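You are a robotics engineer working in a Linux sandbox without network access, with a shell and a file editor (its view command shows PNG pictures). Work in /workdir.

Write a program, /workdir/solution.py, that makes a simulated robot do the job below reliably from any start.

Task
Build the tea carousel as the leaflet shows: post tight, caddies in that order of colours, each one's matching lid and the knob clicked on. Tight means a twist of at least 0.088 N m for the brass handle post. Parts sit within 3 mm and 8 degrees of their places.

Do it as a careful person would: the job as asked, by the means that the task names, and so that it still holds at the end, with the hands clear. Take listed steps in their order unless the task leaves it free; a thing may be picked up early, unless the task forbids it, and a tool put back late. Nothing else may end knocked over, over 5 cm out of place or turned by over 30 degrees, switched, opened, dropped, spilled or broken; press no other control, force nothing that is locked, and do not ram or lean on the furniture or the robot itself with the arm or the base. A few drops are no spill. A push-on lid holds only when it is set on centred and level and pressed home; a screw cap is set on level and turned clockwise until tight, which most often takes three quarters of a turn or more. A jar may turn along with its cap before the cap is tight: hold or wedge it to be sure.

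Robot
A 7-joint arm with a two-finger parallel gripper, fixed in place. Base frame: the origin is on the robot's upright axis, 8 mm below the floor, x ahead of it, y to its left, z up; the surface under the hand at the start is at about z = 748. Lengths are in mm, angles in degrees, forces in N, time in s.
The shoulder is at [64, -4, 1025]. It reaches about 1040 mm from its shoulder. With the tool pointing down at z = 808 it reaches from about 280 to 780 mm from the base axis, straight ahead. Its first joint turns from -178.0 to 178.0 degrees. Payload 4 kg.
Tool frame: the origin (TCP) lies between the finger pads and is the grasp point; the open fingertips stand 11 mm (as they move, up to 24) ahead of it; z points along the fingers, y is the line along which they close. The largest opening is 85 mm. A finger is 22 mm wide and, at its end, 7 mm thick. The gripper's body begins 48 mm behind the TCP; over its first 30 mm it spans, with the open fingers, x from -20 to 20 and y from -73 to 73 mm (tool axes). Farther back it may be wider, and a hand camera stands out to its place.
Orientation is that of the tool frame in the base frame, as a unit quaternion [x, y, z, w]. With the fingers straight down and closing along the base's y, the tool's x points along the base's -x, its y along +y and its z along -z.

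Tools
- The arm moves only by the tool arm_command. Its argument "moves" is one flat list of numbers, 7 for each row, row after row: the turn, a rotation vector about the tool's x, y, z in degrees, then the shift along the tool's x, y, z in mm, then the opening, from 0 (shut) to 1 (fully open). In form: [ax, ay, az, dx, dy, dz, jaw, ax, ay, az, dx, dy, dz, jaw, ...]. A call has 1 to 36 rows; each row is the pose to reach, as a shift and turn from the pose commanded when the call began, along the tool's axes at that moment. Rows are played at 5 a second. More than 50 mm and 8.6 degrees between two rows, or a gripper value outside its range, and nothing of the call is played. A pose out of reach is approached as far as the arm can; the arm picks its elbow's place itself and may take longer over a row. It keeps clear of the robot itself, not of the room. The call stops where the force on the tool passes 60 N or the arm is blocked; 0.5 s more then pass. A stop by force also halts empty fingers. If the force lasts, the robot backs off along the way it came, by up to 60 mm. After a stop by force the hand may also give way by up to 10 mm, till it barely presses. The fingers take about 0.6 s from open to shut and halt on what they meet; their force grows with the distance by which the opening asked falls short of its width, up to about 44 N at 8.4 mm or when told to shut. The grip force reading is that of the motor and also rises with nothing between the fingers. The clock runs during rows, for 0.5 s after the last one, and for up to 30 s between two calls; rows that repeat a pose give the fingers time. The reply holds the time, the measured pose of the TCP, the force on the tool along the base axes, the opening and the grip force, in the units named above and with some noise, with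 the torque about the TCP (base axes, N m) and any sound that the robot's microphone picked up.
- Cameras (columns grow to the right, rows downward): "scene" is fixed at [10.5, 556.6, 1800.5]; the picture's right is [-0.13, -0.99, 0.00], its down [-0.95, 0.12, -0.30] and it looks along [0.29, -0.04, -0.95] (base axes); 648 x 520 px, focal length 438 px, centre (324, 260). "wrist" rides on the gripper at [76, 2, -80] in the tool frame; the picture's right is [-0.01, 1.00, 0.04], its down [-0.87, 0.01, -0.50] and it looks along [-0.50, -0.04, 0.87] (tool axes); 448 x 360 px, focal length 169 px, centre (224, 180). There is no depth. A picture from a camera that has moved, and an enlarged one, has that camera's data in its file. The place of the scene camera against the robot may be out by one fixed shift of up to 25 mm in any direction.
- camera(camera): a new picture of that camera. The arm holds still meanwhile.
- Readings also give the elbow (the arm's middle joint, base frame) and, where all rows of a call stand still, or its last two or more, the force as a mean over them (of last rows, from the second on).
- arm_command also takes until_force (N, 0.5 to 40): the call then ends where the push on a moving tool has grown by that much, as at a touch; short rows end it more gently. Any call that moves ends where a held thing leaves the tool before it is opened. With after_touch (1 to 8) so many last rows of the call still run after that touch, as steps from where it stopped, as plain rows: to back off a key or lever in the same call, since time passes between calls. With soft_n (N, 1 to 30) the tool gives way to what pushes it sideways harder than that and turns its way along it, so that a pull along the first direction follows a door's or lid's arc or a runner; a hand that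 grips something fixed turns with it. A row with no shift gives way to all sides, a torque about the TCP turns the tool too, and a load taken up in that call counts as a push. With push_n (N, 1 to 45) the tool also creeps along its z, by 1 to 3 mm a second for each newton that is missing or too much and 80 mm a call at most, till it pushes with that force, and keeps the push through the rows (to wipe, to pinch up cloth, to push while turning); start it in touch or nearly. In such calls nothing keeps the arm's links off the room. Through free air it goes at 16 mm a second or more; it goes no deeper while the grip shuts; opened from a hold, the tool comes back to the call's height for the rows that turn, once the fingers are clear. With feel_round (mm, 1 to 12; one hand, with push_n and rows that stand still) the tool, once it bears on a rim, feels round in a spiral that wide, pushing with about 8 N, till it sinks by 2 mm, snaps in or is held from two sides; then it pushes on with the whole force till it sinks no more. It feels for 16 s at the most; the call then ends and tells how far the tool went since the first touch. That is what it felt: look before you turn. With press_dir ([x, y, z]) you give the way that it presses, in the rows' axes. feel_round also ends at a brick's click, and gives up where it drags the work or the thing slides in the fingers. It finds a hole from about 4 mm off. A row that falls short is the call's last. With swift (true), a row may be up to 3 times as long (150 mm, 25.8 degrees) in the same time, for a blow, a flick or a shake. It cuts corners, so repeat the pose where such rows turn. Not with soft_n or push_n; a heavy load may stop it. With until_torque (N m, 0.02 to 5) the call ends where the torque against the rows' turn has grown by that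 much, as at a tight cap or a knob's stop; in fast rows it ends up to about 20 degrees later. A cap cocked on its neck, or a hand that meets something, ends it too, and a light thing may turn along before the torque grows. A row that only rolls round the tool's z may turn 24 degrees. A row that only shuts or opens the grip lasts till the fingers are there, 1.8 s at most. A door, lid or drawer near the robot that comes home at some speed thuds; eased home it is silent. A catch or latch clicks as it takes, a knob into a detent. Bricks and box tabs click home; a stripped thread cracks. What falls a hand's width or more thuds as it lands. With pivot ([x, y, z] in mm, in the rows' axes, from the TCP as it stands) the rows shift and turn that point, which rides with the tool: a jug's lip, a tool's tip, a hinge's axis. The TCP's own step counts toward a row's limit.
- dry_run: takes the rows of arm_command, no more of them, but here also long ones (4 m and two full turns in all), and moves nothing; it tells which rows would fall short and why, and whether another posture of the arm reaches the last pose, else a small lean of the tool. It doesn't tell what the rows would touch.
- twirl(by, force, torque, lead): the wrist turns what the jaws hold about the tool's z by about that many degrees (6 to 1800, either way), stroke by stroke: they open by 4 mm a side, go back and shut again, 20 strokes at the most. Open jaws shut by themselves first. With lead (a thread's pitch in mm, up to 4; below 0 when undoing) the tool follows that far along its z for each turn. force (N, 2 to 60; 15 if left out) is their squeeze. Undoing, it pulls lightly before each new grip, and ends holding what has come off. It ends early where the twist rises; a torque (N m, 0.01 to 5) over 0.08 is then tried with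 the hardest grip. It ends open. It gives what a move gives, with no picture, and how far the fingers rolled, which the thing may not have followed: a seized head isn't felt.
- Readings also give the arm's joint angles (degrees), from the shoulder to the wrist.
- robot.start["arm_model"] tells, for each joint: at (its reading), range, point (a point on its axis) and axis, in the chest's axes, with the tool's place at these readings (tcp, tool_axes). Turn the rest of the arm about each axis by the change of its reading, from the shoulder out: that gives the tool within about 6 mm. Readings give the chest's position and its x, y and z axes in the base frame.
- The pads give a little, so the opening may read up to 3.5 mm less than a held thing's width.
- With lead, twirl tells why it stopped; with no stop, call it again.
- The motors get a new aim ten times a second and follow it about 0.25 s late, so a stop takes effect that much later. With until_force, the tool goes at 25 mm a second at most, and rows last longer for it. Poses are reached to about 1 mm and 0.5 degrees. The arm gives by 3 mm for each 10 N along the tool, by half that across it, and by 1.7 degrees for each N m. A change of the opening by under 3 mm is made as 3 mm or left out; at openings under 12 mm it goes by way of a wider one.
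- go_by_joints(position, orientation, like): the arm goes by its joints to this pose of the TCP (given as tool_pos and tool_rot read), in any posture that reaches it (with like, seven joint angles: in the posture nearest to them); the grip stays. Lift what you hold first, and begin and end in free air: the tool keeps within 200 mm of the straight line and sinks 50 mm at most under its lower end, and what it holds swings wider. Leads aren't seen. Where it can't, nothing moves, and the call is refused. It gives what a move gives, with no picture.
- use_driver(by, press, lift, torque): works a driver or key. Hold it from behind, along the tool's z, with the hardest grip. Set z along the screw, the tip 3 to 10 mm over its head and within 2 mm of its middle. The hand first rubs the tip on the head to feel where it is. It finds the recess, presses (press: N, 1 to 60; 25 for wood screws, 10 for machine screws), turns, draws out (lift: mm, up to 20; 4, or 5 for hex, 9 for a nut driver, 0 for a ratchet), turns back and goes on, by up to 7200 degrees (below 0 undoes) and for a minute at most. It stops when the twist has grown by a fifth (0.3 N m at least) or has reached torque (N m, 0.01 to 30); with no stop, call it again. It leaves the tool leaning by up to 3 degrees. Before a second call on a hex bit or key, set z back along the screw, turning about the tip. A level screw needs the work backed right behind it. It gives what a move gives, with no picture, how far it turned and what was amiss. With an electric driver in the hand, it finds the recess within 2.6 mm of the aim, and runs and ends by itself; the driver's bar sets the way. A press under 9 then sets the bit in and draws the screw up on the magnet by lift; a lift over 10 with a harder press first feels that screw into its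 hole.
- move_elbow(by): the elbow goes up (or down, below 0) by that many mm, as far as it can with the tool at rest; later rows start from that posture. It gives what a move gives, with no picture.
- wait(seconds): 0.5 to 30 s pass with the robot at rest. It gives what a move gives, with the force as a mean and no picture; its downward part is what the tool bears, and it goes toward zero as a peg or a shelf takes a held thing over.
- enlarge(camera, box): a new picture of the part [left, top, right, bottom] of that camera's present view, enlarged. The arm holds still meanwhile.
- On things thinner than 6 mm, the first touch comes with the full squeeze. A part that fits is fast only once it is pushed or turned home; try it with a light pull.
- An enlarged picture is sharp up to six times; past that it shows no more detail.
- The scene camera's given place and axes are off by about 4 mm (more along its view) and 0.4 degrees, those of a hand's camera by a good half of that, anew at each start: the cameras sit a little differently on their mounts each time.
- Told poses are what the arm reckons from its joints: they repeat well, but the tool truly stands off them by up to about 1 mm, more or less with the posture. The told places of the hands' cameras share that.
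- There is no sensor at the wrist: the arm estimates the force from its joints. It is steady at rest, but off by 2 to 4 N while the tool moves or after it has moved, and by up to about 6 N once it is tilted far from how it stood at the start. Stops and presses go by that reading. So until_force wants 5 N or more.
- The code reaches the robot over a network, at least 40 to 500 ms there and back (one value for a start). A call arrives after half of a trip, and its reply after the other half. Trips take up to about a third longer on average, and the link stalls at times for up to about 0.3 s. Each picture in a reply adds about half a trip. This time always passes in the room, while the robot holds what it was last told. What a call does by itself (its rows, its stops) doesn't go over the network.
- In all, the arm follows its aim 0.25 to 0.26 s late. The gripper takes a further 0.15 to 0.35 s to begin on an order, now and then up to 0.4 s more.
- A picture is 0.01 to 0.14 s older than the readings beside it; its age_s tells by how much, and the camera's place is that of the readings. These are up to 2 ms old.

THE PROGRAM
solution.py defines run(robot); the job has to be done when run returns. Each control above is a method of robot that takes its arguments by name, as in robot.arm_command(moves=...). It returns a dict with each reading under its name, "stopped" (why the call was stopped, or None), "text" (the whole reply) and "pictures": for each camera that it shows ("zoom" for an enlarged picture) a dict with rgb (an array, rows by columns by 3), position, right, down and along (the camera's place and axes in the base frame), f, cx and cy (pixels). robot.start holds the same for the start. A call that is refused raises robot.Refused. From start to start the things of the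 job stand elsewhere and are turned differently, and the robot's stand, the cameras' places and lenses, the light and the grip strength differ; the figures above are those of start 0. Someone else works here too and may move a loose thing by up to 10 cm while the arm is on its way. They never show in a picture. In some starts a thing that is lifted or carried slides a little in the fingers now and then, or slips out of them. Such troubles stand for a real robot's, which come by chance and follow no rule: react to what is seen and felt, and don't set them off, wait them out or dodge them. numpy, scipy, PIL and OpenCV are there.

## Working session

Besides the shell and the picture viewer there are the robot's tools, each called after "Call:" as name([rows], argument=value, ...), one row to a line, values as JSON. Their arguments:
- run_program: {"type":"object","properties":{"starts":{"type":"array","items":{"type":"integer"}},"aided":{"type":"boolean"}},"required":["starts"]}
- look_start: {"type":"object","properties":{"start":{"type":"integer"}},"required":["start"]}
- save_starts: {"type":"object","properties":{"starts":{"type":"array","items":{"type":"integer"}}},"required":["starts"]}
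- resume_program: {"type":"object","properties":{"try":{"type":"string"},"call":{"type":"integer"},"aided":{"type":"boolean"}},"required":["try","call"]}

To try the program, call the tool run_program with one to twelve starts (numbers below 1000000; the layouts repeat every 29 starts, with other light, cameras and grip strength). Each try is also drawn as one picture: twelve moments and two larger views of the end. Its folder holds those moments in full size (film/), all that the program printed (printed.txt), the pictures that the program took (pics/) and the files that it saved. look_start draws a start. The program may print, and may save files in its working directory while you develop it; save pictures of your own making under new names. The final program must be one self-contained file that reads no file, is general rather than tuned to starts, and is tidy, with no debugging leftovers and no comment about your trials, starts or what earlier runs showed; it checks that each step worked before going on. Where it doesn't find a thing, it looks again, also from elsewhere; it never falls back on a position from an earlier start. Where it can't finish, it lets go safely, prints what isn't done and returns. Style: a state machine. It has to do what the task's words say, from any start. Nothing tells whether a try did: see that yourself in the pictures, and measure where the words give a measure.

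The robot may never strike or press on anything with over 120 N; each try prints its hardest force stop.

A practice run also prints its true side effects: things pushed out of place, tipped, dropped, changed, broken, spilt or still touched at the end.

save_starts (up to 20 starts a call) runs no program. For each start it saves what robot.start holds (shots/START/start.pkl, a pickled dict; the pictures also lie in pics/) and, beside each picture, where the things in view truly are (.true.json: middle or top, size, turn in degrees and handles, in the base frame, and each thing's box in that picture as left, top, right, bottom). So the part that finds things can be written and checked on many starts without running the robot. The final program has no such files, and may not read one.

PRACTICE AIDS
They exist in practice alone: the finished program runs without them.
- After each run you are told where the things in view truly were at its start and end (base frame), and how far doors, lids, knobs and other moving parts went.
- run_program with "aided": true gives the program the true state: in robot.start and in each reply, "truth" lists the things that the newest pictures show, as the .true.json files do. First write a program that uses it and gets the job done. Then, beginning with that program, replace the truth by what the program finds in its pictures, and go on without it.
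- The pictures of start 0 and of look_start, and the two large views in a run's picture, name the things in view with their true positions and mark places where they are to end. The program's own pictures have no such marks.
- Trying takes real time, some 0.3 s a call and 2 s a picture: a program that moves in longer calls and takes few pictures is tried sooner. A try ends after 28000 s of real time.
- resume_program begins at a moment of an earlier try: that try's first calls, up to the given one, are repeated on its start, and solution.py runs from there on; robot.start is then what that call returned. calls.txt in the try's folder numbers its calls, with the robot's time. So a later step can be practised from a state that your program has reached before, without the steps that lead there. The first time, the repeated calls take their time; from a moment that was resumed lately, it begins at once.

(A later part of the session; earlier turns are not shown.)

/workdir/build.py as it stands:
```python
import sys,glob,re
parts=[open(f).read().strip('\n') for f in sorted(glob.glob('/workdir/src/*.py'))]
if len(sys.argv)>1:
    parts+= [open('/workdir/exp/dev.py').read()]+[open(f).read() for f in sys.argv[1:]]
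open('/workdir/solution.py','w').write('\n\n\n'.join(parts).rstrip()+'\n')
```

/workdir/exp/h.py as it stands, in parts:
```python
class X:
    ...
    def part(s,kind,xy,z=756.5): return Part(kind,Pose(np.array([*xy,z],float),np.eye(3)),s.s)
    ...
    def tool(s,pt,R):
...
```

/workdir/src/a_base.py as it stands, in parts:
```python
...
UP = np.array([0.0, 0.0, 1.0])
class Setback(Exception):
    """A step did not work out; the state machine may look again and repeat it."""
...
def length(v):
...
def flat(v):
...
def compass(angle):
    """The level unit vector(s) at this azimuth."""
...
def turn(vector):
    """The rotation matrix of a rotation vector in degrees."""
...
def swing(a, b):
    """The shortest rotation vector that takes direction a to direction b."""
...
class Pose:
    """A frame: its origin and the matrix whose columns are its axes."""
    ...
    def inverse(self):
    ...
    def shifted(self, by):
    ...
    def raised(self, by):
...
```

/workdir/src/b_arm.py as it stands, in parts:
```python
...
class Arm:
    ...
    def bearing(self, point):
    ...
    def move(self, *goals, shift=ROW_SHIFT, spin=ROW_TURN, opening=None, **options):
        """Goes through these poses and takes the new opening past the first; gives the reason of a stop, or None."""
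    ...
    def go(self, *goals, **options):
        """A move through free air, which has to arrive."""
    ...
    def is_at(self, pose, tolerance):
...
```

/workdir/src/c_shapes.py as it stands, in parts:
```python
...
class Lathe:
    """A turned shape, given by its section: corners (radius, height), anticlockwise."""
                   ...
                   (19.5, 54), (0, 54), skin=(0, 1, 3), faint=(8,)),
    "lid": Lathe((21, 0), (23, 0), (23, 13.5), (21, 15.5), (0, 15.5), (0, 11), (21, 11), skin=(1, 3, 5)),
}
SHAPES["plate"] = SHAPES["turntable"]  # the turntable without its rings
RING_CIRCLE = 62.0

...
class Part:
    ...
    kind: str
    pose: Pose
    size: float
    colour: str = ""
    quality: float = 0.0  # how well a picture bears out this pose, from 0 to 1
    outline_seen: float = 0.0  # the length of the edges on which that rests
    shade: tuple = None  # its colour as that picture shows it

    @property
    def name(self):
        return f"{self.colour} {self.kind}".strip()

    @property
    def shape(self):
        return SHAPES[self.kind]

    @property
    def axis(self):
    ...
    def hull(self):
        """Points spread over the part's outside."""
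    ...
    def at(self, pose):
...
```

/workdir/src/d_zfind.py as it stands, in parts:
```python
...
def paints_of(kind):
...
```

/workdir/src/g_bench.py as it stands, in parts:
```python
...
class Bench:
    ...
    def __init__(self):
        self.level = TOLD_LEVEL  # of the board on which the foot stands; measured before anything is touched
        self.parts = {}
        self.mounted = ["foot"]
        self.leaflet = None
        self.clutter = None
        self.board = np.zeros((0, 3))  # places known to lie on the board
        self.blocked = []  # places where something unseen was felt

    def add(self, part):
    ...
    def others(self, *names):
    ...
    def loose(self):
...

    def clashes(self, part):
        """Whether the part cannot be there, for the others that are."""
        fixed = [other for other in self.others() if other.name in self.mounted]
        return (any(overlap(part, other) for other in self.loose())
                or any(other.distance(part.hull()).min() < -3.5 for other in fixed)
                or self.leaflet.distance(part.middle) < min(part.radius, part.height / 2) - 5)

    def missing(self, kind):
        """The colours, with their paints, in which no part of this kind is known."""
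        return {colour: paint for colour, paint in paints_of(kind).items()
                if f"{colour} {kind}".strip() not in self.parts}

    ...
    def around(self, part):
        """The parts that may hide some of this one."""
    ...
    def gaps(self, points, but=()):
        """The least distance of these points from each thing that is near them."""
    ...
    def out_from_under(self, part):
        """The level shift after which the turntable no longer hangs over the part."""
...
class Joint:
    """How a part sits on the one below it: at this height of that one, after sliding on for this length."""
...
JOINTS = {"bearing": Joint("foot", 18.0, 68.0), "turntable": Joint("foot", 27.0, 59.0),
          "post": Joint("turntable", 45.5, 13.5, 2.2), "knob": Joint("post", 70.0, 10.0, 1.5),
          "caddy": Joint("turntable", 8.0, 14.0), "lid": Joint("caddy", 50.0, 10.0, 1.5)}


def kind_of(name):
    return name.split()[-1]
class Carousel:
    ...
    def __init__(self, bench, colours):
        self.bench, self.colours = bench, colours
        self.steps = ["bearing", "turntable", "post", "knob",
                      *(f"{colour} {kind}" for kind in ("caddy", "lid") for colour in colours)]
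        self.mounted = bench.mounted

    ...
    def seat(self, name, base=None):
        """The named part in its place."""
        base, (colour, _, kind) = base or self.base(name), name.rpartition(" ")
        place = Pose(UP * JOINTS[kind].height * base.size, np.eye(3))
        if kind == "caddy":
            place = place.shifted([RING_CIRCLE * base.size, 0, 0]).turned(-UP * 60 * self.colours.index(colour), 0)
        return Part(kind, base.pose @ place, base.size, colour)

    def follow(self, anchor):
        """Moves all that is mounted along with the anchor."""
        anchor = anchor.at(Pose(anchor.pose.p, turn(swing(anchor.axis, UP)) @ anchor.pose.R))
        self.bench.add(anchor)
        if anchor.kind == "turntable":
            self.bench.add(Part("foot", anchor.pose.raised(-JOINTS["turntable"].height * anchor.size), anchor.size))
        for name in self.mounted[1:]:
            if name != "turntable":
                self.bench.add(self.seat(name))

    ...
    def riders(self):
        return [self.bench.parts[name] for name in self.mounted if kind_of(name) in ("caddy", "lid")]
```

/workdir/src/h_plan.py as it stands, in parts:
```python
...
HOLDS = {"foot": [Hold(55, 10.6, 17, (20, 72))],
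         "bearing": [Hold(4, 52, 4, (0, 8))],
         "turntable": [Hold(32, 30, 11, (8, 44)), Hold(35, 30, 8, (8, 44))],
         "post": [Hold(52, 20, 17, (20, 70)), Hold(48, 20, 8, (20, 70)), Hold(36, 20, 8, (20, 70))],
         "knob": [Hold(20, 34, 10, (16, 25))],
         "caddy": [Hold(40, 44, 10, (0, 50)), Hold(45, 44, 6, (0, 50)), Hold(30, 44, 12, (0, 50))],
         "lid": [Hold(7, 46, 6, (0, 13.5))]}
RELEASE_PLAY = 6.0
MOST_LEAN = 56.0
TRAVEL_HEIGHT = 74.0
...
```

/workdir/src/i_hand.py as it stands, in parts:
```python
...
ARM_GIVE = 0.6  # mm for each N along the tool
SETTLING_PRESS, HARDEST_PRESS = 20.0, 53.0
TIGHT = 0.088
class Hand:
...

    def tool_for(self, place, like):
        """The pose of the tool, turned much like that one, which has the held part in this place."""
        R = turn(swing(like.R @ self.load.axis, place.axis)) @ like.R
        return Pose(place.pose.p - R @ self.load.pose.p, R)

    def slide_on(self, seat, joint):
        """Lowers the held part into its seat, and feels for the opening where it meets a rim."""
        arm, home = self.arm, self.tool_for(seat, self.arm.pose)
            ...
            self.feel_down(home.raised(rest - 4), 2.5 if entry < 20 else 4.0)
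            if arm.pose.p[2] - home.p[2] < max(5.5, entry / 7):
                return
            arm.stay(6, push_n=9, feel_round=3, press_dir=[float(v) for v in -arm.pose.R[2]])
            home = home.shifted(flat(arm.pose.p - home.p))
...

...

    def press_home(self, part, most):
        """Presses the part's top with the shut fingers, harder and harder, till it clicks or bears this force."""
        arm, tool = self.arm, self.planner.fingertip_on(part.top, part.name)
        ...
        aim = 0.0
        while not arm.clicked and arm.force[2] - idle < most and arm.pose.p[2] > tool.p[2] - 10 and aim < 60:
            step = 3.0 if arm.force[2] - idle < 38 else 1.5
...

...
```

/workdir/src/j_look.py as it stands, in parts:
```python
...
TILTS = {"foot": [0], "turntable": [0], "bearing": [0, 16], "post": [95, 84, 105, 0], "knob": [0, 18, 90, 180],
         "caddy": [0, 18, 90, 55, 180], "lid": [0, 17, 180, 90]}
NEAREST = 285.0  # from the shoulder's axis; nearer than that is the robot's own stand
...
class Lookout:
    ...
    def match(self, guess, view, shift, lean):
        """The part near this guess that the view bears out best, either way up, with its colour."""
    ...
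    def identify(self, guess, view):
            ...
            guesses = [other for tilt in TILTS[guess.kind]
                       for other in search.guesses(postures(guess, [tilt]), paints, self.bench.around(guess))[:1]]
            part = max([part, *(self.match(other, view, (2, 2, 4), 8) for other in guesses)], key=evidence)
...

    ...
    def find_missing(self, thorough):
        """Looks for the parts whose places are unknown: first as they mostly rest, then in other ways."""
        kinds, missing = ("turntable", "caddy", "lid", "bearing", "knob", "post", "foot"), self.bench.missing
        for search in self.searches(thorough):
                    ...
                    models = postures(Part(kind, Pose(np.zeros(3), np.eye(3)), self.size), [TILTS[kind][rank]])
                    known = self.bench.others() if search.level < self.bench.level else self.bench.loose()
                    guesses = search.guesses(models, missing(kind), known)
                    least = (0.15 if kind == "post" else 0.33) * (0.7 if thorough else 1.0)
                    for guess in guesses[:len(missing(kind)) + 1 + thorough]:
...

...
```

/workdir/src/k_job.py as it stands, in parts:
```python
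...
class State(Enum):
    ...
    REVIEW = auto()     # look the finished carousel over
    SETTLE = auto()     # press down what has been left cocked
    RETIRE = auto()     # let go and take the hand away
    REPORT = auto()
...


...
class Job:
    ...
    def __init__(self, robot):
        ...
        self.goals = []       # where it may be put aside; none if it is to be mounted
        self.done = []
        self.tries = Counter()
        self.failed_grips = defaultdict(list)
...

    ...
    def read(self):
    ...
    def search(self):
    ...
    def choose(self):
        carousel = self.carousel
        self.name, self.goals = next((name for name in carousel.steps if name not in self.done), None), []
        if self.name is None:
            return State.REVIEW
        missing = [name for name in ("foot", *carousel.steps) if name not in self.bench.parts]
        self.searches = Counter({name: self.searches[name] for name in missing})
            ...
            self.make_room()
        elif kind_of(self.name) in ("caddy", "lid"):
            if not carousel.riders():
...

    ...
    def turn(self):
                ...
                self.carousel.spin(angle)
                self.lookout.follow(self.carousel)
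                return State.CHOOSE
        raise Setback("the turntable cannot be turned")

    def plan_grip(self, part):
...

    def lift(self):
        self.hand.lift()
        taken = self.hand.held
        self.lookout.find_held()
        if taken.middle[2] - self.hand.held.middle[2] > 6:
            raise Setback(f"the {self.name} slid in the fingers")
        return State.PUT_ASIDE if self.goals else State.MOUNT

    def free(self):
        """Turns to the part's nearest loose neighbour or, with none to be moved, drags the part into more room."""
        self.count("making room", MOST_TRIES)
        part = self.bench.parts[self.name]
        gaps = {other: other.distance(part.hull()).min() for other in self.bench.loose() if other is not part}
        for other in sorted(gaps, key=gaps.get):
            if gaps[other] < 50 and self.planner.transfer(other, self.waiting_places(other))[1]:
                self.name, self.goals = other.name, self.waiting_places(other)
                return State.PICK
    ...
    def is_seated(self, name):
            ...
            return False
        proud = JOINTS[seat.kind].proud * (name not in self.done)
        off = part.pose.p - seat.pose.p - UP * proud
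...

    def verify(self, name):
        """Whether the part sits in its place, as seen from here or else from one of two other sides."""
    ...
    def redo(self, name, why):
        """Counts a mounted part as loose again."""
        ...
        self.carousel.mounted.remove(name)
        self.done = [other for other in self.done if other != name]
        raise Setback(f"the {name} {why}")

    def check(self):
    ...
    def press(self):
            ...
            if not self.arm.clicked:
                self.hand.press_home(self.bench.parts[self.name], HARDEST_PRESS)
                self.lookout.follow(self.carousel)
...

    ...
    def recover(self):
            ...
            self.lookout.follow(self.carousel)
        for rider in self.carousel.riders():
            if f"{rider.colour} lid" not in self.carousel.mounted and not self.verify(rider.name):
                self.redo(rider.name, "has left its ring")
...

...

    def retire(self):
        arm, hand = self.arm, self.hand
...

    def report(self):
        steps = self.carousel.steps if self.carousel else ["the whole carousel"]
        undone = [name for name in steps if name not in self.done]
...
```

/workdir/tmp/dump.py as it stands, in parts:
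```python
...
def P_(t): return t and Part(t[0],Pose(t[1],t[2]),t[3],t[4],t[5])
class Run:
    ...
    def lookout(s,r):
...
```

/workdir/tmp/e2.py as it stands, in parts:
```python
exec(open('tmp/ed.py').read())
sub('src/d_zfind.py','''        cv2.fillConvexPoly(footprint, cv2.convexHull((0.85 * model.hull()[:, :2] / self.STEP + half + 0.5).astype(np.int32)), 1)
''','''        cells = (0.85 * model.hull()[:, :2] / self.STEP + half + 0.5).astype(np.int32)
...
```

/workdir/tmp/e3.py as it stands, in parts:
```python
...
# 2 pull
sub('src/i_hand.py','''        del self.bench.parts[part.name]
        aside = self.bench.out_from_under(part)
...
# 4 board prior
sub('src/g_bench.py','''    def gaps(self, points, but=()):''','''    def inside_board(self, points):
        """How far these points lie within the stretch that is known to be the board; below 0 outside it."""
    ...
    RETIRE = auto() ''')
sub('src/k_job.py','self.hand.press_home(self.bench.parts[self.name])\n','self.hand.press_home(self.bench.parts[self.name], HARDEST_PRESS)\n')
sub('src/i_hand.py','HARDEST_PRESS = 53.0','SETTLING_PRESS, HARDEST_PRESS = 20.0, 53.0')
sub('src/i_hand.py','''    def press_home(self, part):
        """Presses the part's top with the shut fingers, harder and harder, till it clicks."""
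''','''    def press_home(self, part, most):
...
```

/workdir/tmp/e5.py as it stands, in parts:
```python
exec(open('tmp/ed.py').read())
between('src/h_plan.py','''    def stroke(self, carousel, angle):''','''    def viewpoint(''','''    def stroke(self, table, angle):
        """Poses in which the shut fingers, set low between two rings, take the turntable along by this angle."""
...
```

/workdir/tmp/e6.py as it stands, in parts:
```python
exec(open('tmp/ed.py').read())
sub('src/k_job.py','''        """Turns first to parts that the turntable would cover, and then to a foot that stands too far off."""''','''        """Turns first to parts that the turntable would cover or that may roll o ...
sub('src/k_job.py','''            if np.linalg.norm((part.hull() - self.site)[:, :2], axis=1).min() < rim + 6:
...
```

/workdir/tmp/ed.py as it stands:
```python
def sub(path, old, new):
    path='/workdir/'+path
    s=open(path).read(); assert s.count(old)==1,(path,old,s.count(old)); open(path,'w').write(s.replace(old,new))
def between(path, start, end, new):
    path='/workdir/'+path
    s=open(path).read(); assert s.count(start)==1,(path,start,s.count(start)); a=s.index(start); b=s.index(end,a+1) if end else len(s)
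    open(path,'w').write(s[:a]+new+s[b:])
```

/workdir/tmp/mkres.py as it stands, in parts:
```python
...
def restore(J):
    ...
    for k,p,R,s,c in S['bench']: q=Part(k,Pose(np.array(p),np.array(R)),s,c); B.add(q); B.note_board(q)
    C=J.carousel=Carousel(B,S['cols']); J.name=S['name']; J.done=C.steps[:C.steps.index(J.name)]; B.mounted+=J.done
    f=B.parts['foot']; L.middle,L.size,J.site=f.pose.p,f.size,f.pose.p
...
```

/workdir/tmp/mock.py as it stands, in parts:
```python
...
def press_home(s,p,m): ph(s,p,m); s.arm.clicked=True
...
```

```bash
cd /workdir && cat > tmp/depth.py <<'E'
exec(open('/workdir/tmp/dump.py').read())
import re
out=defaultdict(list); ev=defaultdict(list)
for d in sorted(glob.glob('/workdir/runs/02[16]_*'))+sorted(glob.glob('/workdir/runs/016_*')):
    L=open(d+'/log.txt').read().split('\n'); C={}; D=pickle.load(open(d+'/dump.pkl','rb'))
    for l in L:
        m=re.match(r'(\d+) arm_c (\{.*?\}) .* p (\[.*?\]) F (\[.*?\])',l)
        if m: C[int(m[1])]=(m[2],np.array(eval(m[3])),np.array(eval(m[4])))
    st=[(m[1],m[2],int(m[3])) for m in (re.match(r'# STATE (\w+) (.*) n (\d+)',l) for l in L) if m]
    for a,b in zip(st,st[1:]):
        if a[0]=='MOUNT':
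            rs=[r for r in D if a[2]<r['n']<=b[2] and r['what']=='refit' and r['res']]
            if len(rs)!=2: continue
            held,base=P_(rs[0]['res']),P_(rs[1]['res']); n=rs[0]['n']; z0=C[max(k for k in C if k<n)][1][2]
            ks=[k for k in C if n<k<=b[2]]; fr=[k for k in ks if 'feel_round' in C[k][0]]
            fd=[k for k in ks if 'until_force' in C[k][0] and (not fr or k<fr[0])]
            if not fd: continue
            dz=held.pose.p[2]-(z0-C[fd[-1]][1][2])-base.pose.p[2]-JOINTS[held.kind].height*base.size
            out[held.kind].append((round(float(dz),1),len(fr),d.split('/')[-1],n))
            e=[l for l in L if l.startswith(f'# refit {n} {base.name}')][0]; ev[held.kind].append((int(re.search(r' e(-?\d+)',e)[1]),round(base.quality,2),d.split('/')[-1],n))
for k,v in out.items():
    v.sort(); print(k,len(v),np.percentile([x[0] for x in v],[0,5,50,95]),v[-4:]); print('    ev',sorted(ev[k])[:4])
E
python3 tmp/depth.py
```

```text
bearing 33 [-0.7  -0.58  0.1  41.08] [(36.8, 1, '016_start5', 82), (39.8, 1, '021_start35', 85), (43.0, 1, '026_start58', 81), (45.5, 1, '026_start61', 99)]
    ev [(82, 0.46, '026_start62', 115), (113, 0.7, '021_start32', 99), (124, 0.6, '016_start9', 107), (125, 0.59, '026_start59', 151)]
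post 35 [2.9  2.9  4.2  5.46] [(5.1, 0, '026_start70', 265), (5.4, 0, '021_start15', 190), (5.6, 1, '016_start12', 174), (5.6, 4, '026_start70', 210)]
    ev [(323, 0.45, '021_start15', 278), (343, 0.48, '021_start15', 234), (347, 0.46, '021_start39', 149), (366, 0.46, '026_start71', 181)]
knob 32 [-0.2   -0.045  0.7    1.19 ] [(1.1, 0, '021_start35', 258), (1.1, 0, '026_start65', 295), (1.3, 0, '021_start32', 238), (6.6, 1, '016_start3', 251)]
    ev [(65, 0.45, '021_start15', 368), (70, 0.47, '026_start62', 270), (73, 0.46, '016_start9', 265), (75, 0.46, '021_start39', 233)]
caddy 187 [-1.9  -0.6   0.1   0.67] [(0.8, 0, '026_start60', 438), (0.9, 0, '021_start39', 262), (1.0, 0, '021_start15', 499), (1.2, 0, '026_start63', 289)]
    ev [(72, 0.42, '021_start10', 365), (93, 0.5, '021_start32', 357), (102, 0.52, '026_start63', 320), (105, 0.48, '021_start35', 321)]
lid 181 [0.  0.5 1.3 2. ] [(2.2, 0, '026_start66', 664), (2.3, 0, '016_start7', 646), (2.3, 0, '021_start39', 438), (5.1, 0, '026_start73', 1014)]
    ev [(16, 0.3, '026_start73', 1014), (35, 0.43, '021_start15', 769), (36, 0.58, '021_start39', 438), (57, 0.37, '016_start9', 594)]
```

```bash
cd /workdir && cp -r src tmp/src_026 && cat > /tmp/e.py <<'E'
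exec(open('/workdir/tmp/ed.py').read())
# shapes
sub('src/c_shapes.py','''(0, 11), (21, 11), skin=(1, 3, 5)),
''','''(0, 11), (21, 11), skin=(1, 3, 5)),
    "tin": Lathe((0, 0), (22, 0), (22.2, 23.7), (22.2, 40), (22, 50), (23, 50), (23, 63.5), (21, 65.5), (0, 65.5),
                 skin=(0, 1, 3, 5, 7), faint=(4,)),  # a caddy with its lid clicked on
''')
sub('src/d_zfind.py','''    if kind == "caddy":
        return {colour''','''    if kind in ("caddy", "tin"):
        return {colour''')
sub('src/h_plan.py','''(0, 13.5))]}
''','''(0, 13.5))]}
HOLDS["tin"] = HOLDS["caddy"]
''')
sub('src/j_look.py','''"lid": [0, 17, 180, 90]}''','''"lid": [0, 17, 180, 90], "tin": [0, 18, 90, 60]}''')
sub('src/j_look.py','''"caddy": [0, 18, 90, 55, 180]''','''"caddy": [0, 18, 90, 60, 180]''')
sub('src/j_look.py','''        kinds, missing = ("turntable", "caddy", "lid", "bearing", "knob", "post", "foot"), self.bench.missing''',
'''        kinds, missing = ("turntable", "tin", "caddy", "lid", "bearing", "knob", "post", "foot"), self.bench.missing''')
sub('src/j_look.py','''                    known = self.bench.others() if search.level < self.bench.level else self.bench.loose()
                    guesses = search.guesses(models, missing(kind), known)
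''','''                    guesses = search.guesses(models, missing(kind), self.bench.beside(search.level))
''')
sub('src/j_look.py','''paints, self.bench.around(guess))[:1]]''','''paints, self.bench.beside(level))[:1]]''')
# bench
sub('src/g_bench.py','''        self.parts = {}
        self.mounted''','''        self.parts = {}
        self.kit = ["foot"]  # the names of all parts, in the order of mounting
        self.mounted''')
sub('src/g_bench.py','''    def clashes(self, part):''','''    def beside(self, level):
        """All parts but the mounted ones on which a thing at this level may lie."""
        return [part for part in self.others() if part.name not in self.mounted or part.lowest > level - 5]

    def clashes(self, part):''')
sub('src/g_bench.py','''        return {colour: paint for colour, paint in paints_of(kind).items()
                if f"{colour} {kind}".strip() not in self.parts}''','''        unknown = set(self.kit) - set(self.parts)
        return {colour: paint for colour, paint in paints_of(kind).items() if f"{colour} {kind}".strip() in unknown}''')
sub('src/g_bench.py','''"post": Joint("turntable", 45.5, 13.5, 2.2)''','''"post": Joint("turntable", 45.5, 13.5, 3.2)''')
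sub('src/g_bench.py','''"lid": Joint("caddy", 50.0, 10.0, 1.5)}
''','''"lid": Joint("caddy", 50.0, 10.0, 1.5)}
JOINTS["tin"] = JOINTS["caddy"]
RIDERS = ("caddy", "lid", "tin")
''')
between('src/g_bench.py','''        self.bench, self.colours = bench, colours''','''    @property
    def anchor''','''        self.bench, self.colours, self.mounted = bench, colours, bench.mounted
        bench.kit = ["foot", "bearing", "turntable", "post", "knob",
                     *(f"{colour} {kind}" for kind in ("caddy", "lid") for colour in colours)]

''')
sub('src/g_bench.py','''        if kind == "caddy":
            place''','''        if kind in ("caddy", "tin"):
            place''')
sub('src/g_bench.py','''if kind_of(name) in ("caddy", "lid")]
''','''if kind_of(name) in RIDERS]

    def unite(self, colour):
        """Counts a caddy and its lid as one part from now on; gives its name."""
        caddy, lid, tin = (f"{colour} {kind}" for kind in RIDERS)
        for names in (self.bench.kit, self.mounted):
            names[:] = [tin if name == caddy else name for name in names if name != lid]
        del self.bench.parts[caddy], self.bench.parts[lid]
        self.bench.add(self.seat(tin))
        return tin
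''')
# hand
sub('src/i_hand.py','SETTLING_PRESS, HARDEST_PRESS = 20.0, 53.0','HARDEST_PRESS = 53.0')
sub('src/i_hand.py','''    def press_home(self, part, most):
        """Presses the part's top with the shut fingers, harder and harder, till it clicks or bears this force."""''','''    def press_home(self, part):
        """Presses the part's top with the shut fingers, harder and harder, till it clicks."""''')
sub('src/i_hand.py','''arm.force[2] - idle < most and arm.pose.p[2] > tool.p[2] - 10 and aim < 60''','''arm.force[2] - idle < HARDEST_PRESS and arm.pose.p[2] > tool.p[2] - 10 and aim < 60''')
between('src/i_hand.py','''    def lift(self):''','''    def tool_for''','''    def lift(self):
        """Lifts the held part clear; one that is too heavy for the outstretched arm is brought nearer step by step."""
        arm, aside = self.arm, self.bench.out_from_under(self.held)
        if aside.any():
            arm.go(arm.pose.raised(2).shifted(aside), shift=6)
        goal = arm.pose.raised(25)
        for _ in range(5):
            if "left the tool" in (arm.move(goal, shift=10) or ""):
                raise Setback(f"the {self.load.name} slipped out of the fingers")
            if arm.is_at(goal, 3.0):
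                return
            steps = compass(arm.bearing(goal.p) + np.array([180, 155, 205, 130, 230])) * 15
            goal = goal.shifted(max(steps, key=lambda step: min(self.bench.gaps(self.held.hull() + step).min(), 6)))
        raise Setback(f"the {self.load.name} cannot be lifted")

''')
sub('src/i_hand.py','''            if arm.pose.p[2] - home.p[2] < max(5.5, entry / 7):
                return
''','''            if arm.pose.p[2] - home.p[2] < min((entry + rest) / 2, 9.0):
                return
            if length(flat(self.held.pose.p - seat.pose.p)) > 7:
                break
''')
# job
sub('src/k_job.py','''    SETTLE = auto()     # press down what has been left cocked
''','')
sub('src/k_job.py','''        self.done = []
''','''        self.done = ["foot"]
''')
sub('src/k_job.py','''next((name for name in carousel.steps if''','''next((name for name in self.bench.kit if''')
sub('src/k_job.py','''for name in ("foot", *carousel.steps) if''','''for name in self.bench.kit if''')
sub('src/k_job.py','''elif kind_of(self.name) in ("caddy", "lid"):''','''elif kind_of(self.name) in RIDERS:''')
sub('src/k_job.py','''                self.lookout.follow(self.carousel)
                return State.CHOOSE
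        raise Setback("the turntable''','''                self.lookout.follow(self.carousel)
                self.check_rings()
                return State.CHOOSE
        raise Setback("the turntable''')
sub('src/k_job.py','''        self.done = [other for other in self.done if other != name]
        raise Setback(f"the {name} {why}")
''','''        self.done = [other for other in self.done if other in self.carousel.mounted]
        raise Setback(f"the {name} {why}")

    def check_rings(self):
        """Sees that the caddies that have been set still stand in their rings."""
        for colour, uppermost in {rider.colour: rider for rider in self.carousel.riders()}.items():
            if uppermost.name in self.done and not self.verify(uppermost.name):
                name = self.carousel.unite(colour) if uppermost.kind == "lid" else uppermost.name
                self.redo(name, "has left its ring")
''')
sub('src/k_job.py','press_home(self.bench.parts[self.name], HARDEST_PRESS)','press_home(self.bench.parts[self.name])')
between('src/k_job.py','''        for rider in self.carousel.riders():
            if f"{rider''','''    def retire''','''            self.check_rings()
        return State.SEARCH

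    def review(self):
        self.name = "carousel"
        self.lookout.follow(self.carousel)
        self.check_rings()
        return State.RETIRE

''')
sub('src/k_job.py','''        steps = self.carousel.steps if self.carousel else''','''        steps = self.bench.kit if self.carousel else''')
E
python3 /tmp/e.py; grep -n "steps" src/*.py tmp/mock.py tmp/mkres.py exp/*.py | grep -i "carousel\|C\.steps"; python3 build.py && python3 tmp/lint.py; sed -i 's/J.done=C.steps\[:C.steps.index(J.name)\]; B.mounted+=J.done/J.done=B.kit[:B.kit.index(J.name)] if J.name in B.kit else list(B.kit); B.mounted+=J.done[1:]/' tmp/mkres.py; tmp/say 021_start32 'STATE|SETB' | tail -22; python3 tmp/tr.py 021_start32 400 800 "black tea caddy" | tail -8
```

```text
src/k_job.py:413:        steps = self.bench.kit if self.carousel else ["the whole carousel"]
tmp/mkres.py:11:    C=J.carousel=Carousel(B,S['cols']); J.name=S['name']; J.done=C.steps[:C.steps.index(J.name)]; B.mounted+=J.done
exp/state.py:6:    C=J.carousel=Carousel(B,S['cols']); J.name=S['name']; J.done=C.steps[:C.steps.index(J.name)]; B.mounted+=J.done
exp/x73.py:6:    C=J.carousel=Carousel(B,S['cols']); J.name=S['name']; J.done=C.steps[:C.steps.index(J.name)]; B.mounted+=J.done
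long 1736         for radius, arc in ((radius, 180 * k) for radius, n in ((560, 2), (390, 2), (730, 3)) for k in range(-n, n + 1)):
undefined run {'setback'}
2376 lines
PUT_ASIDE blue lid n 661 t 1694.6 real 2662
CHOOSE blue lid n 668 t 1712.0 real 2682
PICK white lid n 668 t 1712.0 real 2682
SETBACK PICK white lid the fingers met something beside the white lid
RECOVER white lid n 672 t 1726.3 real 2698
SEARCH white lid n 682 t 1741.9 real 2717
CHOOSE white lid n 694 t 1759.5 real 2728
PICK white lid n 694 t 1759.5 real 2728
MOUNT white lid n 701 t 1778.7 real 2744
CHECK white lid n 711 t 1799.6 real 2769
PRESS white lid n 714 t 1803.5 real 2775
CHOOSE white lid n 724 t 1825.2 real 2803
TURN blue lid n 724 t 1825.2 real 2803
CHOOSE blue lid n 731 t 1850.5 real 2850
PICK blue lid n 731 t 1850.5 real 2850
MOUNT blue lid n 738 t 1872.2 real 2869
CHECK blue lid n 747 t 1892.3 real 2891
PRESS blue lid n 750 t 1895.7 real 2898
CHOOSE blue lid n 750 t 1895.7 real 2898
REVIEW None n 750 t 1895.7 real 2898
RETIRE carousel n 763 t 1918.7 real 2916
REPORT carousel n 767 t 1927.7 real 2920
481 black tea caddy [314.0, 655.0, 803.0] 0
504 black tea caddy [260.0, 676.0, 803.0] 0
563 black tea caddy [212.0, 634.0, 803.0] 0
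582 black tea caddy [213.0, 634.0, 803.0] 0
593 black tea caddy [213.0, 633.0, 803.0] 0
600 black tea caddy [228.0, 579.0, 808.0] 17
731 black tea caddy [285.0, 563.0, 808.0] 17
749 black tea caddy [284.0, 563.0, 808.0] 17
```

```bash
cd /workdir && cat > /tmp/e.py <<'E'
exec(open('/workdir/tmp/ed.py').read())
sub('src/k_job.py','JOINTS[seat.kind].proud * (name not in self.done)','JOINTS[seat.kind].proud')
sub('src/j_look.py','''        for radius, arc in ((radius, 180 * k) for radius, n in ((560, 2), (390, 2), (730, 3)) for k in range(-n, n + 1)):
''','''        for radius, arc in ((r, 180 * k) for r, most in ((560, 2), (390, 2), (730, 3)) for k in range(-most, most + 1)):
''')
E
python3 /tmp/e.py; cat > exp/rings.py <<'E'

def PREPARE(J): J.lookout.follow(J.carousel); J.check_rings(); return State.CHOOSE
E
python3 tmp/mkres.py 026_start73 802 exp/rings.py
```

```text
red lid
```

Call:
resume_program(try="026_start73", call=801, aided=true)

```text
start 73: the program ran to its end; ended at 2220 s after 143 calls; force stops 0; side effects: none; picture: runs/033_start73/film.png
truly, at the start (base frame, mm): marble carousel foot middle [287.0, 666.0, 796.0], turned -51.0 degrees; steel bearing middle [23.0, 714.0, 754.0], turned -82.0 degrees; wooden turntable middle [151.0, 806.0, 774.0], turned -8.0 degrees; blue tea caddy middle [396.0, 454.0, 782.0], turned -139.0 degrees; yellow tea caddy middle [535.0, 336.0, 774.0], turned -137.0 degrees; red tea caddy middle [375.0, 583.0, 782.0], turned -94.0 degrees; green tea caddy middle [491.0, 263.0, 774.0], turned 77.0 degrees; white tea caddy middle [475.0, 619.0, 782.0], turned 72.0 degrees; black tea caddy middle [100.0, 532.0, 778.0], turned 19.0 degrees; brass handle post middle [187.0, 534.0, 763.0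], turned 52.0 degrees; wooden knob middle [-19.0, 668.0, 767.0], turned -29.0 degrees; blue caddy lid middle [462.0, 385.0, 758.0], turned -6.0 degrees; yellow caddy lid middle [399.0, 319.0, 758.0], turned -59.0 degrees; red caddy lid middle [522.0, 506.0, 758.0], turned -21.0 degrees; green caddy lid middle [260.0, 486.0, 758.0], turned 50.0 degrees; white caddy lid middle [630.0, 420.0, 750.0], turned 135.0 degrees
truly, at the end (base frame, mm): wooden turntable middle [280.0, 644.0, 804.0], turned 59.0 degrees; blue tea caddy middle [315.0, 701.0, 821.0], turned -84.0 degrees; yellow tea caddy middle [248.0, 702.0, 821.0], turned -147.0 degrees; red tea caddy middle [213.0, 645.0, 821.0], turned 142.0 degrees; green tea caddy middle [245.0, 587.0, 821.0], turned 178.0 degrees; white tea caddy middle [311.0, 584.0, 821.0], turned 80.0 degrees; black tea caddy middle [347.0, 642.0, 821.0], turned -71.0 degrees; brass handle post middle [279.0, 644.0, 872.0], turned 83.0 degrees; wooden knob middle [279.0, 644.0, 921.0], turned -141.0 degrees; blue caddy lid middle [456.0, 431.0, 758.0], turned -3.0 degrees; yellow caddy lid middle [399.0, 319.0, 758.0], turned -59.0 degrees; red caddy lid middle [213.0, 645.0, 851.0], turned -128.0 degrees; green caddy lid middle [260.0, 486.0, 758.0], turned 50.0 degrees; white caddy lid middle [630.0, 420.0, 750.0], turned 135.0 degrees; black caddy lid middle [331.0, 364.0, 757.0], turned 46.0 degrees; tea carousel board middle [264.0, 630.0, 746.0], turned -39.0 degrees
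['red', 'yellow', 'blue', 'black', 'white', 'green'] [ -9.35632241 -23.2752921   -7.35343269]
Setback in MEASURE (green caddy): the green caddy has left its ring
Not done: yellow lid, blue lid, black lid, white lid, green lid
```

```bash
cd /workdir && tmp/say 033_start73 | grep -v ^plan | cut -c1-125 | head -70
```

```text
MEASURE foot n 2 t 1936.4 real 0
follow 16 turntable [279.3,644.0,779.4] t0.0 q0.50 e514 d [-0.6,0.7,-0.4] spin 53.5 |[0.3,0.0,-0.9] t0
refit 17 red caddy [212.8,654.3,788.9] t0.1 q0.66 e278 d [-0.2,0.6,0.9] |[-0.2,-0.6,0.3] t0
refit 18 yellow caddy [255.1,706.4,788.6] t0.2 q0.71 e299 d [0.7,0.2,0.6] |[0.1,-0.5,0.0] t0
refit 19 blue caddy [321.9,696.2,788.3] t0.2 q0.68 e244 d [1.1,-0.3,0.3] |[0.8,0.3,-0.3] t0
refit 20 black caddy [345.4,634.2,788.0] t0.3 q0.71 e156 d [-0.2,-0.2,-0.1] |[1.3,-0.6,-0.7] t0
refit 21 white caddy [304.1,582.0,788.7] t0.3 q0.65 e264 d [0.0,0.2,0.7] |[0.9,0.1,0.1] t0
refit 22 FAILED green caddy
refit 24 FAILED green caddy
refit 26 FAILED green caddy
SETBACK MEASURE green caddy the green caddy has left its ring
RECOVER green caddy n 26 t 1971.7 real 33
id 31 g0.00 t0 -> green caddy [239.6,608.5,809.5] t65.5 q0.65 e288 d 12.6 |[-0.9,-0.6,-0.0] t65
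id 33 g0.65 t65 -> green caddy [240.2,608.5,810.3] t65.5 q0.65 e207 d 0.9 |[-0.4,-0.6,0.7] t65
follow 35 turntable [279.2,643.8,779.1] t0.0 q0.57 e685 d [-0.1,-0.2,-0.2] spin -0.1 |[0.2,-0.2,-1.1] t0
refit 36 red caddy [212.8,654.2,788.6] t0.2 q0.67 e275 d [-0.1,0.6,0.9] |[-0.1,-0.8,0.0] t0
refit 37 yellow caddy [255.0,706.2,788.4] t0.1 q0.70 e298 d [0.5,0.2,0.7] |[0.0,-0.7,-0.2] t0
refit 38 blue caddy [321.6,695.8,788.1] t0.0 q0.70 e269 d [1.0,-0.5,0.3] |[0.6,-0.2,-0.5] t0
refit 39 black caddy [344.7,634.0,787.8] t0.3 q0.64 e89 d [-0.7,-0.2,-0.0] |[0.8,-0.9,-0.9] t0
refit 40 white caddy [303.8,581.7,788.3] t0.2 q0.64 e254 d [-0.1,0.1,0.6] |[0.8,-0.2,-0.3] t0
SEARCH green caddy n 40 t 1993.9 real 54
CHOOSE green caddy n 52 t 2008.1 real 66
TURN green caddy n 52 t 2008.1 real 66
follow 60 turntable [277.8,644.4,779.2] t0.0 q0.51 e583 d [-1.4,0.6,0.0] spin 4.0 |[-1.2,0.4,-1.1] t0
refit 61 red caddy [229.2,691.1,787.9] t0.4 q0.65 e121 d [-0.7,-0.1,0.1] |[-1.0,0.1,-0.7] t0
refit 62 yellow caddy [293.5,709.6,788.3] t0.2 q0.68 e274 d [-0.9,0.4,0.5] |[-0.5,0.6,-0.3] t0
refit 63 blue caddy [341.9,662.6,788.5] t0.1 q0.75 e330 d [-0.4,0.1,0.7] |[-0.1,-0.5,-0.1] t0
refit 64 black caddy [325.5,598.4,788.7] t0.0 q0.68 e299 d [-0.2,0.7,0.9] |[-0.5,-0.6,0.1] t0
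refit 65 white caddy [261.7,579.3,788.4] t0.3 q0.65 e250 d [0.4,-0.2,0.6] |[-1.1,-0.7,-0.2] t0
CHOOSE green caddy n 65 t 2033.2 real 124
PICK green caddy n 65 t 2033.2 real 124
FREE green caddy n 65 t 2033.2 real 127
id 72 g0.62 t65 -> green caddy [226.0,637.5,809.0] t65.0 q0.64 e220 d 30.4 |[-0.8,-1.2,-0.4] t65
id 74 g0.64 t65 -> green caddy [227.2,637.6,809.2] t65.1 q0.58 e237 d 1.1 |[0.3,-1.1,-0.2] t65
CHOOSE green caddy n 74 t 2064.9 real 154
PICK green caddy n 74 t 2064.9 real 154
refit 76 green caddy [227.0,637.9,810.5] t66.1 q0.67 e181 d [0.4,-0.3,0.1] |[-0.1,-0.8,0.7] t65
LIFT green caddy n 79 t 2084.7 real 176
refit 81 green caddy [226.4,638.1,835.0] t65.4 q0.63 e192 d [-0.3,0.1,-0.8] |[0.5,-0.6,0.5] t65
MOUNT green caddy n 81 t 2086.6 real 180
refit 84 green caddy [213.1,626.3,821.1] t0.5 q0.65 e202 d [0.0,-0.4,-0.1] |[0.0,-0.4,-0.5] t0
refit 84 turntable [278.6,644.0,779.2] t0.0 q0.67 e215 d [0.8,-0.4,0.1] |[-0.4,0.0,-1.0] t0
CHECK green caddy n 90 t 2108.9 real 215
follow 92 turntable [277.8,644.2,779.3] t0.0 q0.55 e657 d [-0.0,-0.3,0.1] spin -0.0 |[-1.2,0.2,-1.0] t0
refit 93 green caddy [212.6,626.6,788.2] t0.2 q0.71 e239 d [-0.7,0.5,0.3] |[-1.3,-0.4,-0.4] t0
CHOOSE green caddy n 93 t 2112.6 real 220
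TURN red lid n 93 t 2112.6 real 220
follow 100 turntable [279.8,643.5,779.4] t0.0 q0.56 e677 d [2.0,-0.7,0.1] spin -6.4 |[-0.2,-0.5,-0.9] t0
refit 101 red caddy [212.5,643.9,788.8] t0.2 q0.66 e275 d [-0.3,-0.5,0.8] |[-0.5,-0.0,0.2] t0
refit 102 yellow caddy [247.8,701.6,788.6] t0.1 q0.71 e299 d [0.7,-0.3,0.6] |[-0.2,-0.3,0.0] t0
refit 103 blue caddy [315.1,700.8,788.2] t0.1 q0.69 e220 d [1.0,-0.2,0.2] |[0.0,-0.2,-0.4] t0
refit 104 black caddy [347.0,641.9,788.4] t0.1 q0.75 e166 d [0.3,-0.7,0.3] |[0.0,-0.2,-0.2] t0
refit 105 white caddy [312.3,584.1,788.6] t0.2 q0.69 e282 d [-0.2,-0.9,0.5] |[0.2,-0.8,-0.0] t0
refit 106 green caddy [245.9,586.2,788.8] t0.2 q0.74 e329 d [0.3,0.3,0.8] |[-0.2,-0.7,0.2] t0
CHOOSE red lid n 106 t 2140.7 real 288
PICK red lid n 106 t 2140.7 real 288
refit 109 red lid [521.2,506.1,749.5] t0.0 q0.80 e202 d [-0.5,0.9,-0.4] |[-0.8,0.1,-0.2] t0
LIFT red lid n 112 t 2162.6 real 302
refit 114 red lid [521.3,505.7,774.6] t0.1 q0.76 e161 d [0.3,-0.2,0.6] |[-0.7,-0.3,-0.1] t0
MOUNT red lid n 114 t 2164.5 real 306
refit 117 red lid [212.8,645.2,870.9] t0.2 q0.67 e131 d [-0.5,0.0,0.6] |[-0.2,0.2,0.3] t0
refit 117 red caddy [212.8,644.2,788.4] t0.2 q0.62 e174 d [-0.1,-0.2,0.4] |[-0.1,0.2,-0.2] t0
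CHECK red lid n 125 t 2189.7 real 344
follow 127 turntable [280.0,643.5,779.5] t0.0 q0.56 e648 d [0.2,0.0,0.1] spin 0.1 |[-0.0,-0.5,-0.8] t0
refit 128 red lid [213.2,644.2,844.4] t0.2 q0.65 e148 d [0.1,-0.1,2.3] |[0.2,-0.8,0.7] t0
PRESS red lid n 128 t 2192.9 real 348
follow 139 turntable [280.1,643.1,779.3] t0.0 q0.58 e667 d [0.1,-0.3,-0.1] spin -0.7 |[0.1,-0.9,-0.9] t0
CHOOSE red lid n 139 t 2212.4 real 384
RETIRE red lid n 139 t 2212.4 real 384
REPORT red lid n 143 t 2219.6 real 387
```

```bash
cd /workdir && cat > /tmp/e.py <<'E'
exec(open('/workdir/tmp/ed.py').read())
sub('src/g_bench.py','''        """Moves all that is mounted along with the anchor."""
        anchor = anchor.at(Pose(anchor.pose.p, turn(swing(anchor.axis, UP)) @ anchor.pose.R))
''','''        """Moves all that is mounted, or lies on the turntable, along with the anchor."""
        old, anchor = self.anchor, anchor.at(Pose(anchor.pose.p, turn(swing(anchor.axis, UP)) @ anchor.pose.R))
        for part in self.bench.loose():
            if part.lowest > old.lowest and length(flat(part.middle - old.middle)) < old.radius:
                self.bench.add(part.at(anchor.pose @ old.pose.inverse() @ part.pose))
''')
E
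python3 /tmp/e.py; grep -n "class Pose" -A28 src/a_base.py | head -40; tmp/say 021_start32 STATE | grep " 5[89][0-9] \| 60[0-9] "; python3 tmp/mkres.py 021_start32 600 exp/rings.py
```

```text
83:class Pose:
84-    """A frame: its origin and the matrix whose columns are its axes."""
85-    p: np.ndarray
86-    R: np.ndarray
87-
88-    def outward(self, points):
89-        return np.asarray(points, float) @ self.R.T + self.p
90-
91-    def inward(self, points):
92-        return (np.asarray(points, float) - self.p) @ self.R
93-
94-    def __matmul__(self, other):
95-        return Pose(self.outward(other.p), self.R @ other.R)
96-
97-    def inverse(self):
98-        return Pose(-self.p @ self.R, self.R.T)
99-
100-    def shifted(self, by):
101-        return Pose(self.p + by, self.R)
102-
103-    def raised(self, by):
104-        return self.shifted(UP * by)
105-
106-    def at_height(self, z):
107-        return self.raised(z - self.p[2])
108-
109-    def turned(self, vector, about):
110-        R = turn(vector)
111-        return Pose(about + R @ (self.p - about), R @ self.R)
CHECK black lid n 580 t 1522.8 real 2456
PRESS black lid n 583 t 1526.4 real 2462
CHOOSE black lid n 593 t 1548.0 real 2492
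TURN white lid n 593 t 1548.0 real 2492
CHOOSE white lid n 600 t 1571.9 real 2541
PICK white lid n 600 t 1571.9 real 2541
RECOVER white lid n 605 t 1592.2 real 2562
white lid
```

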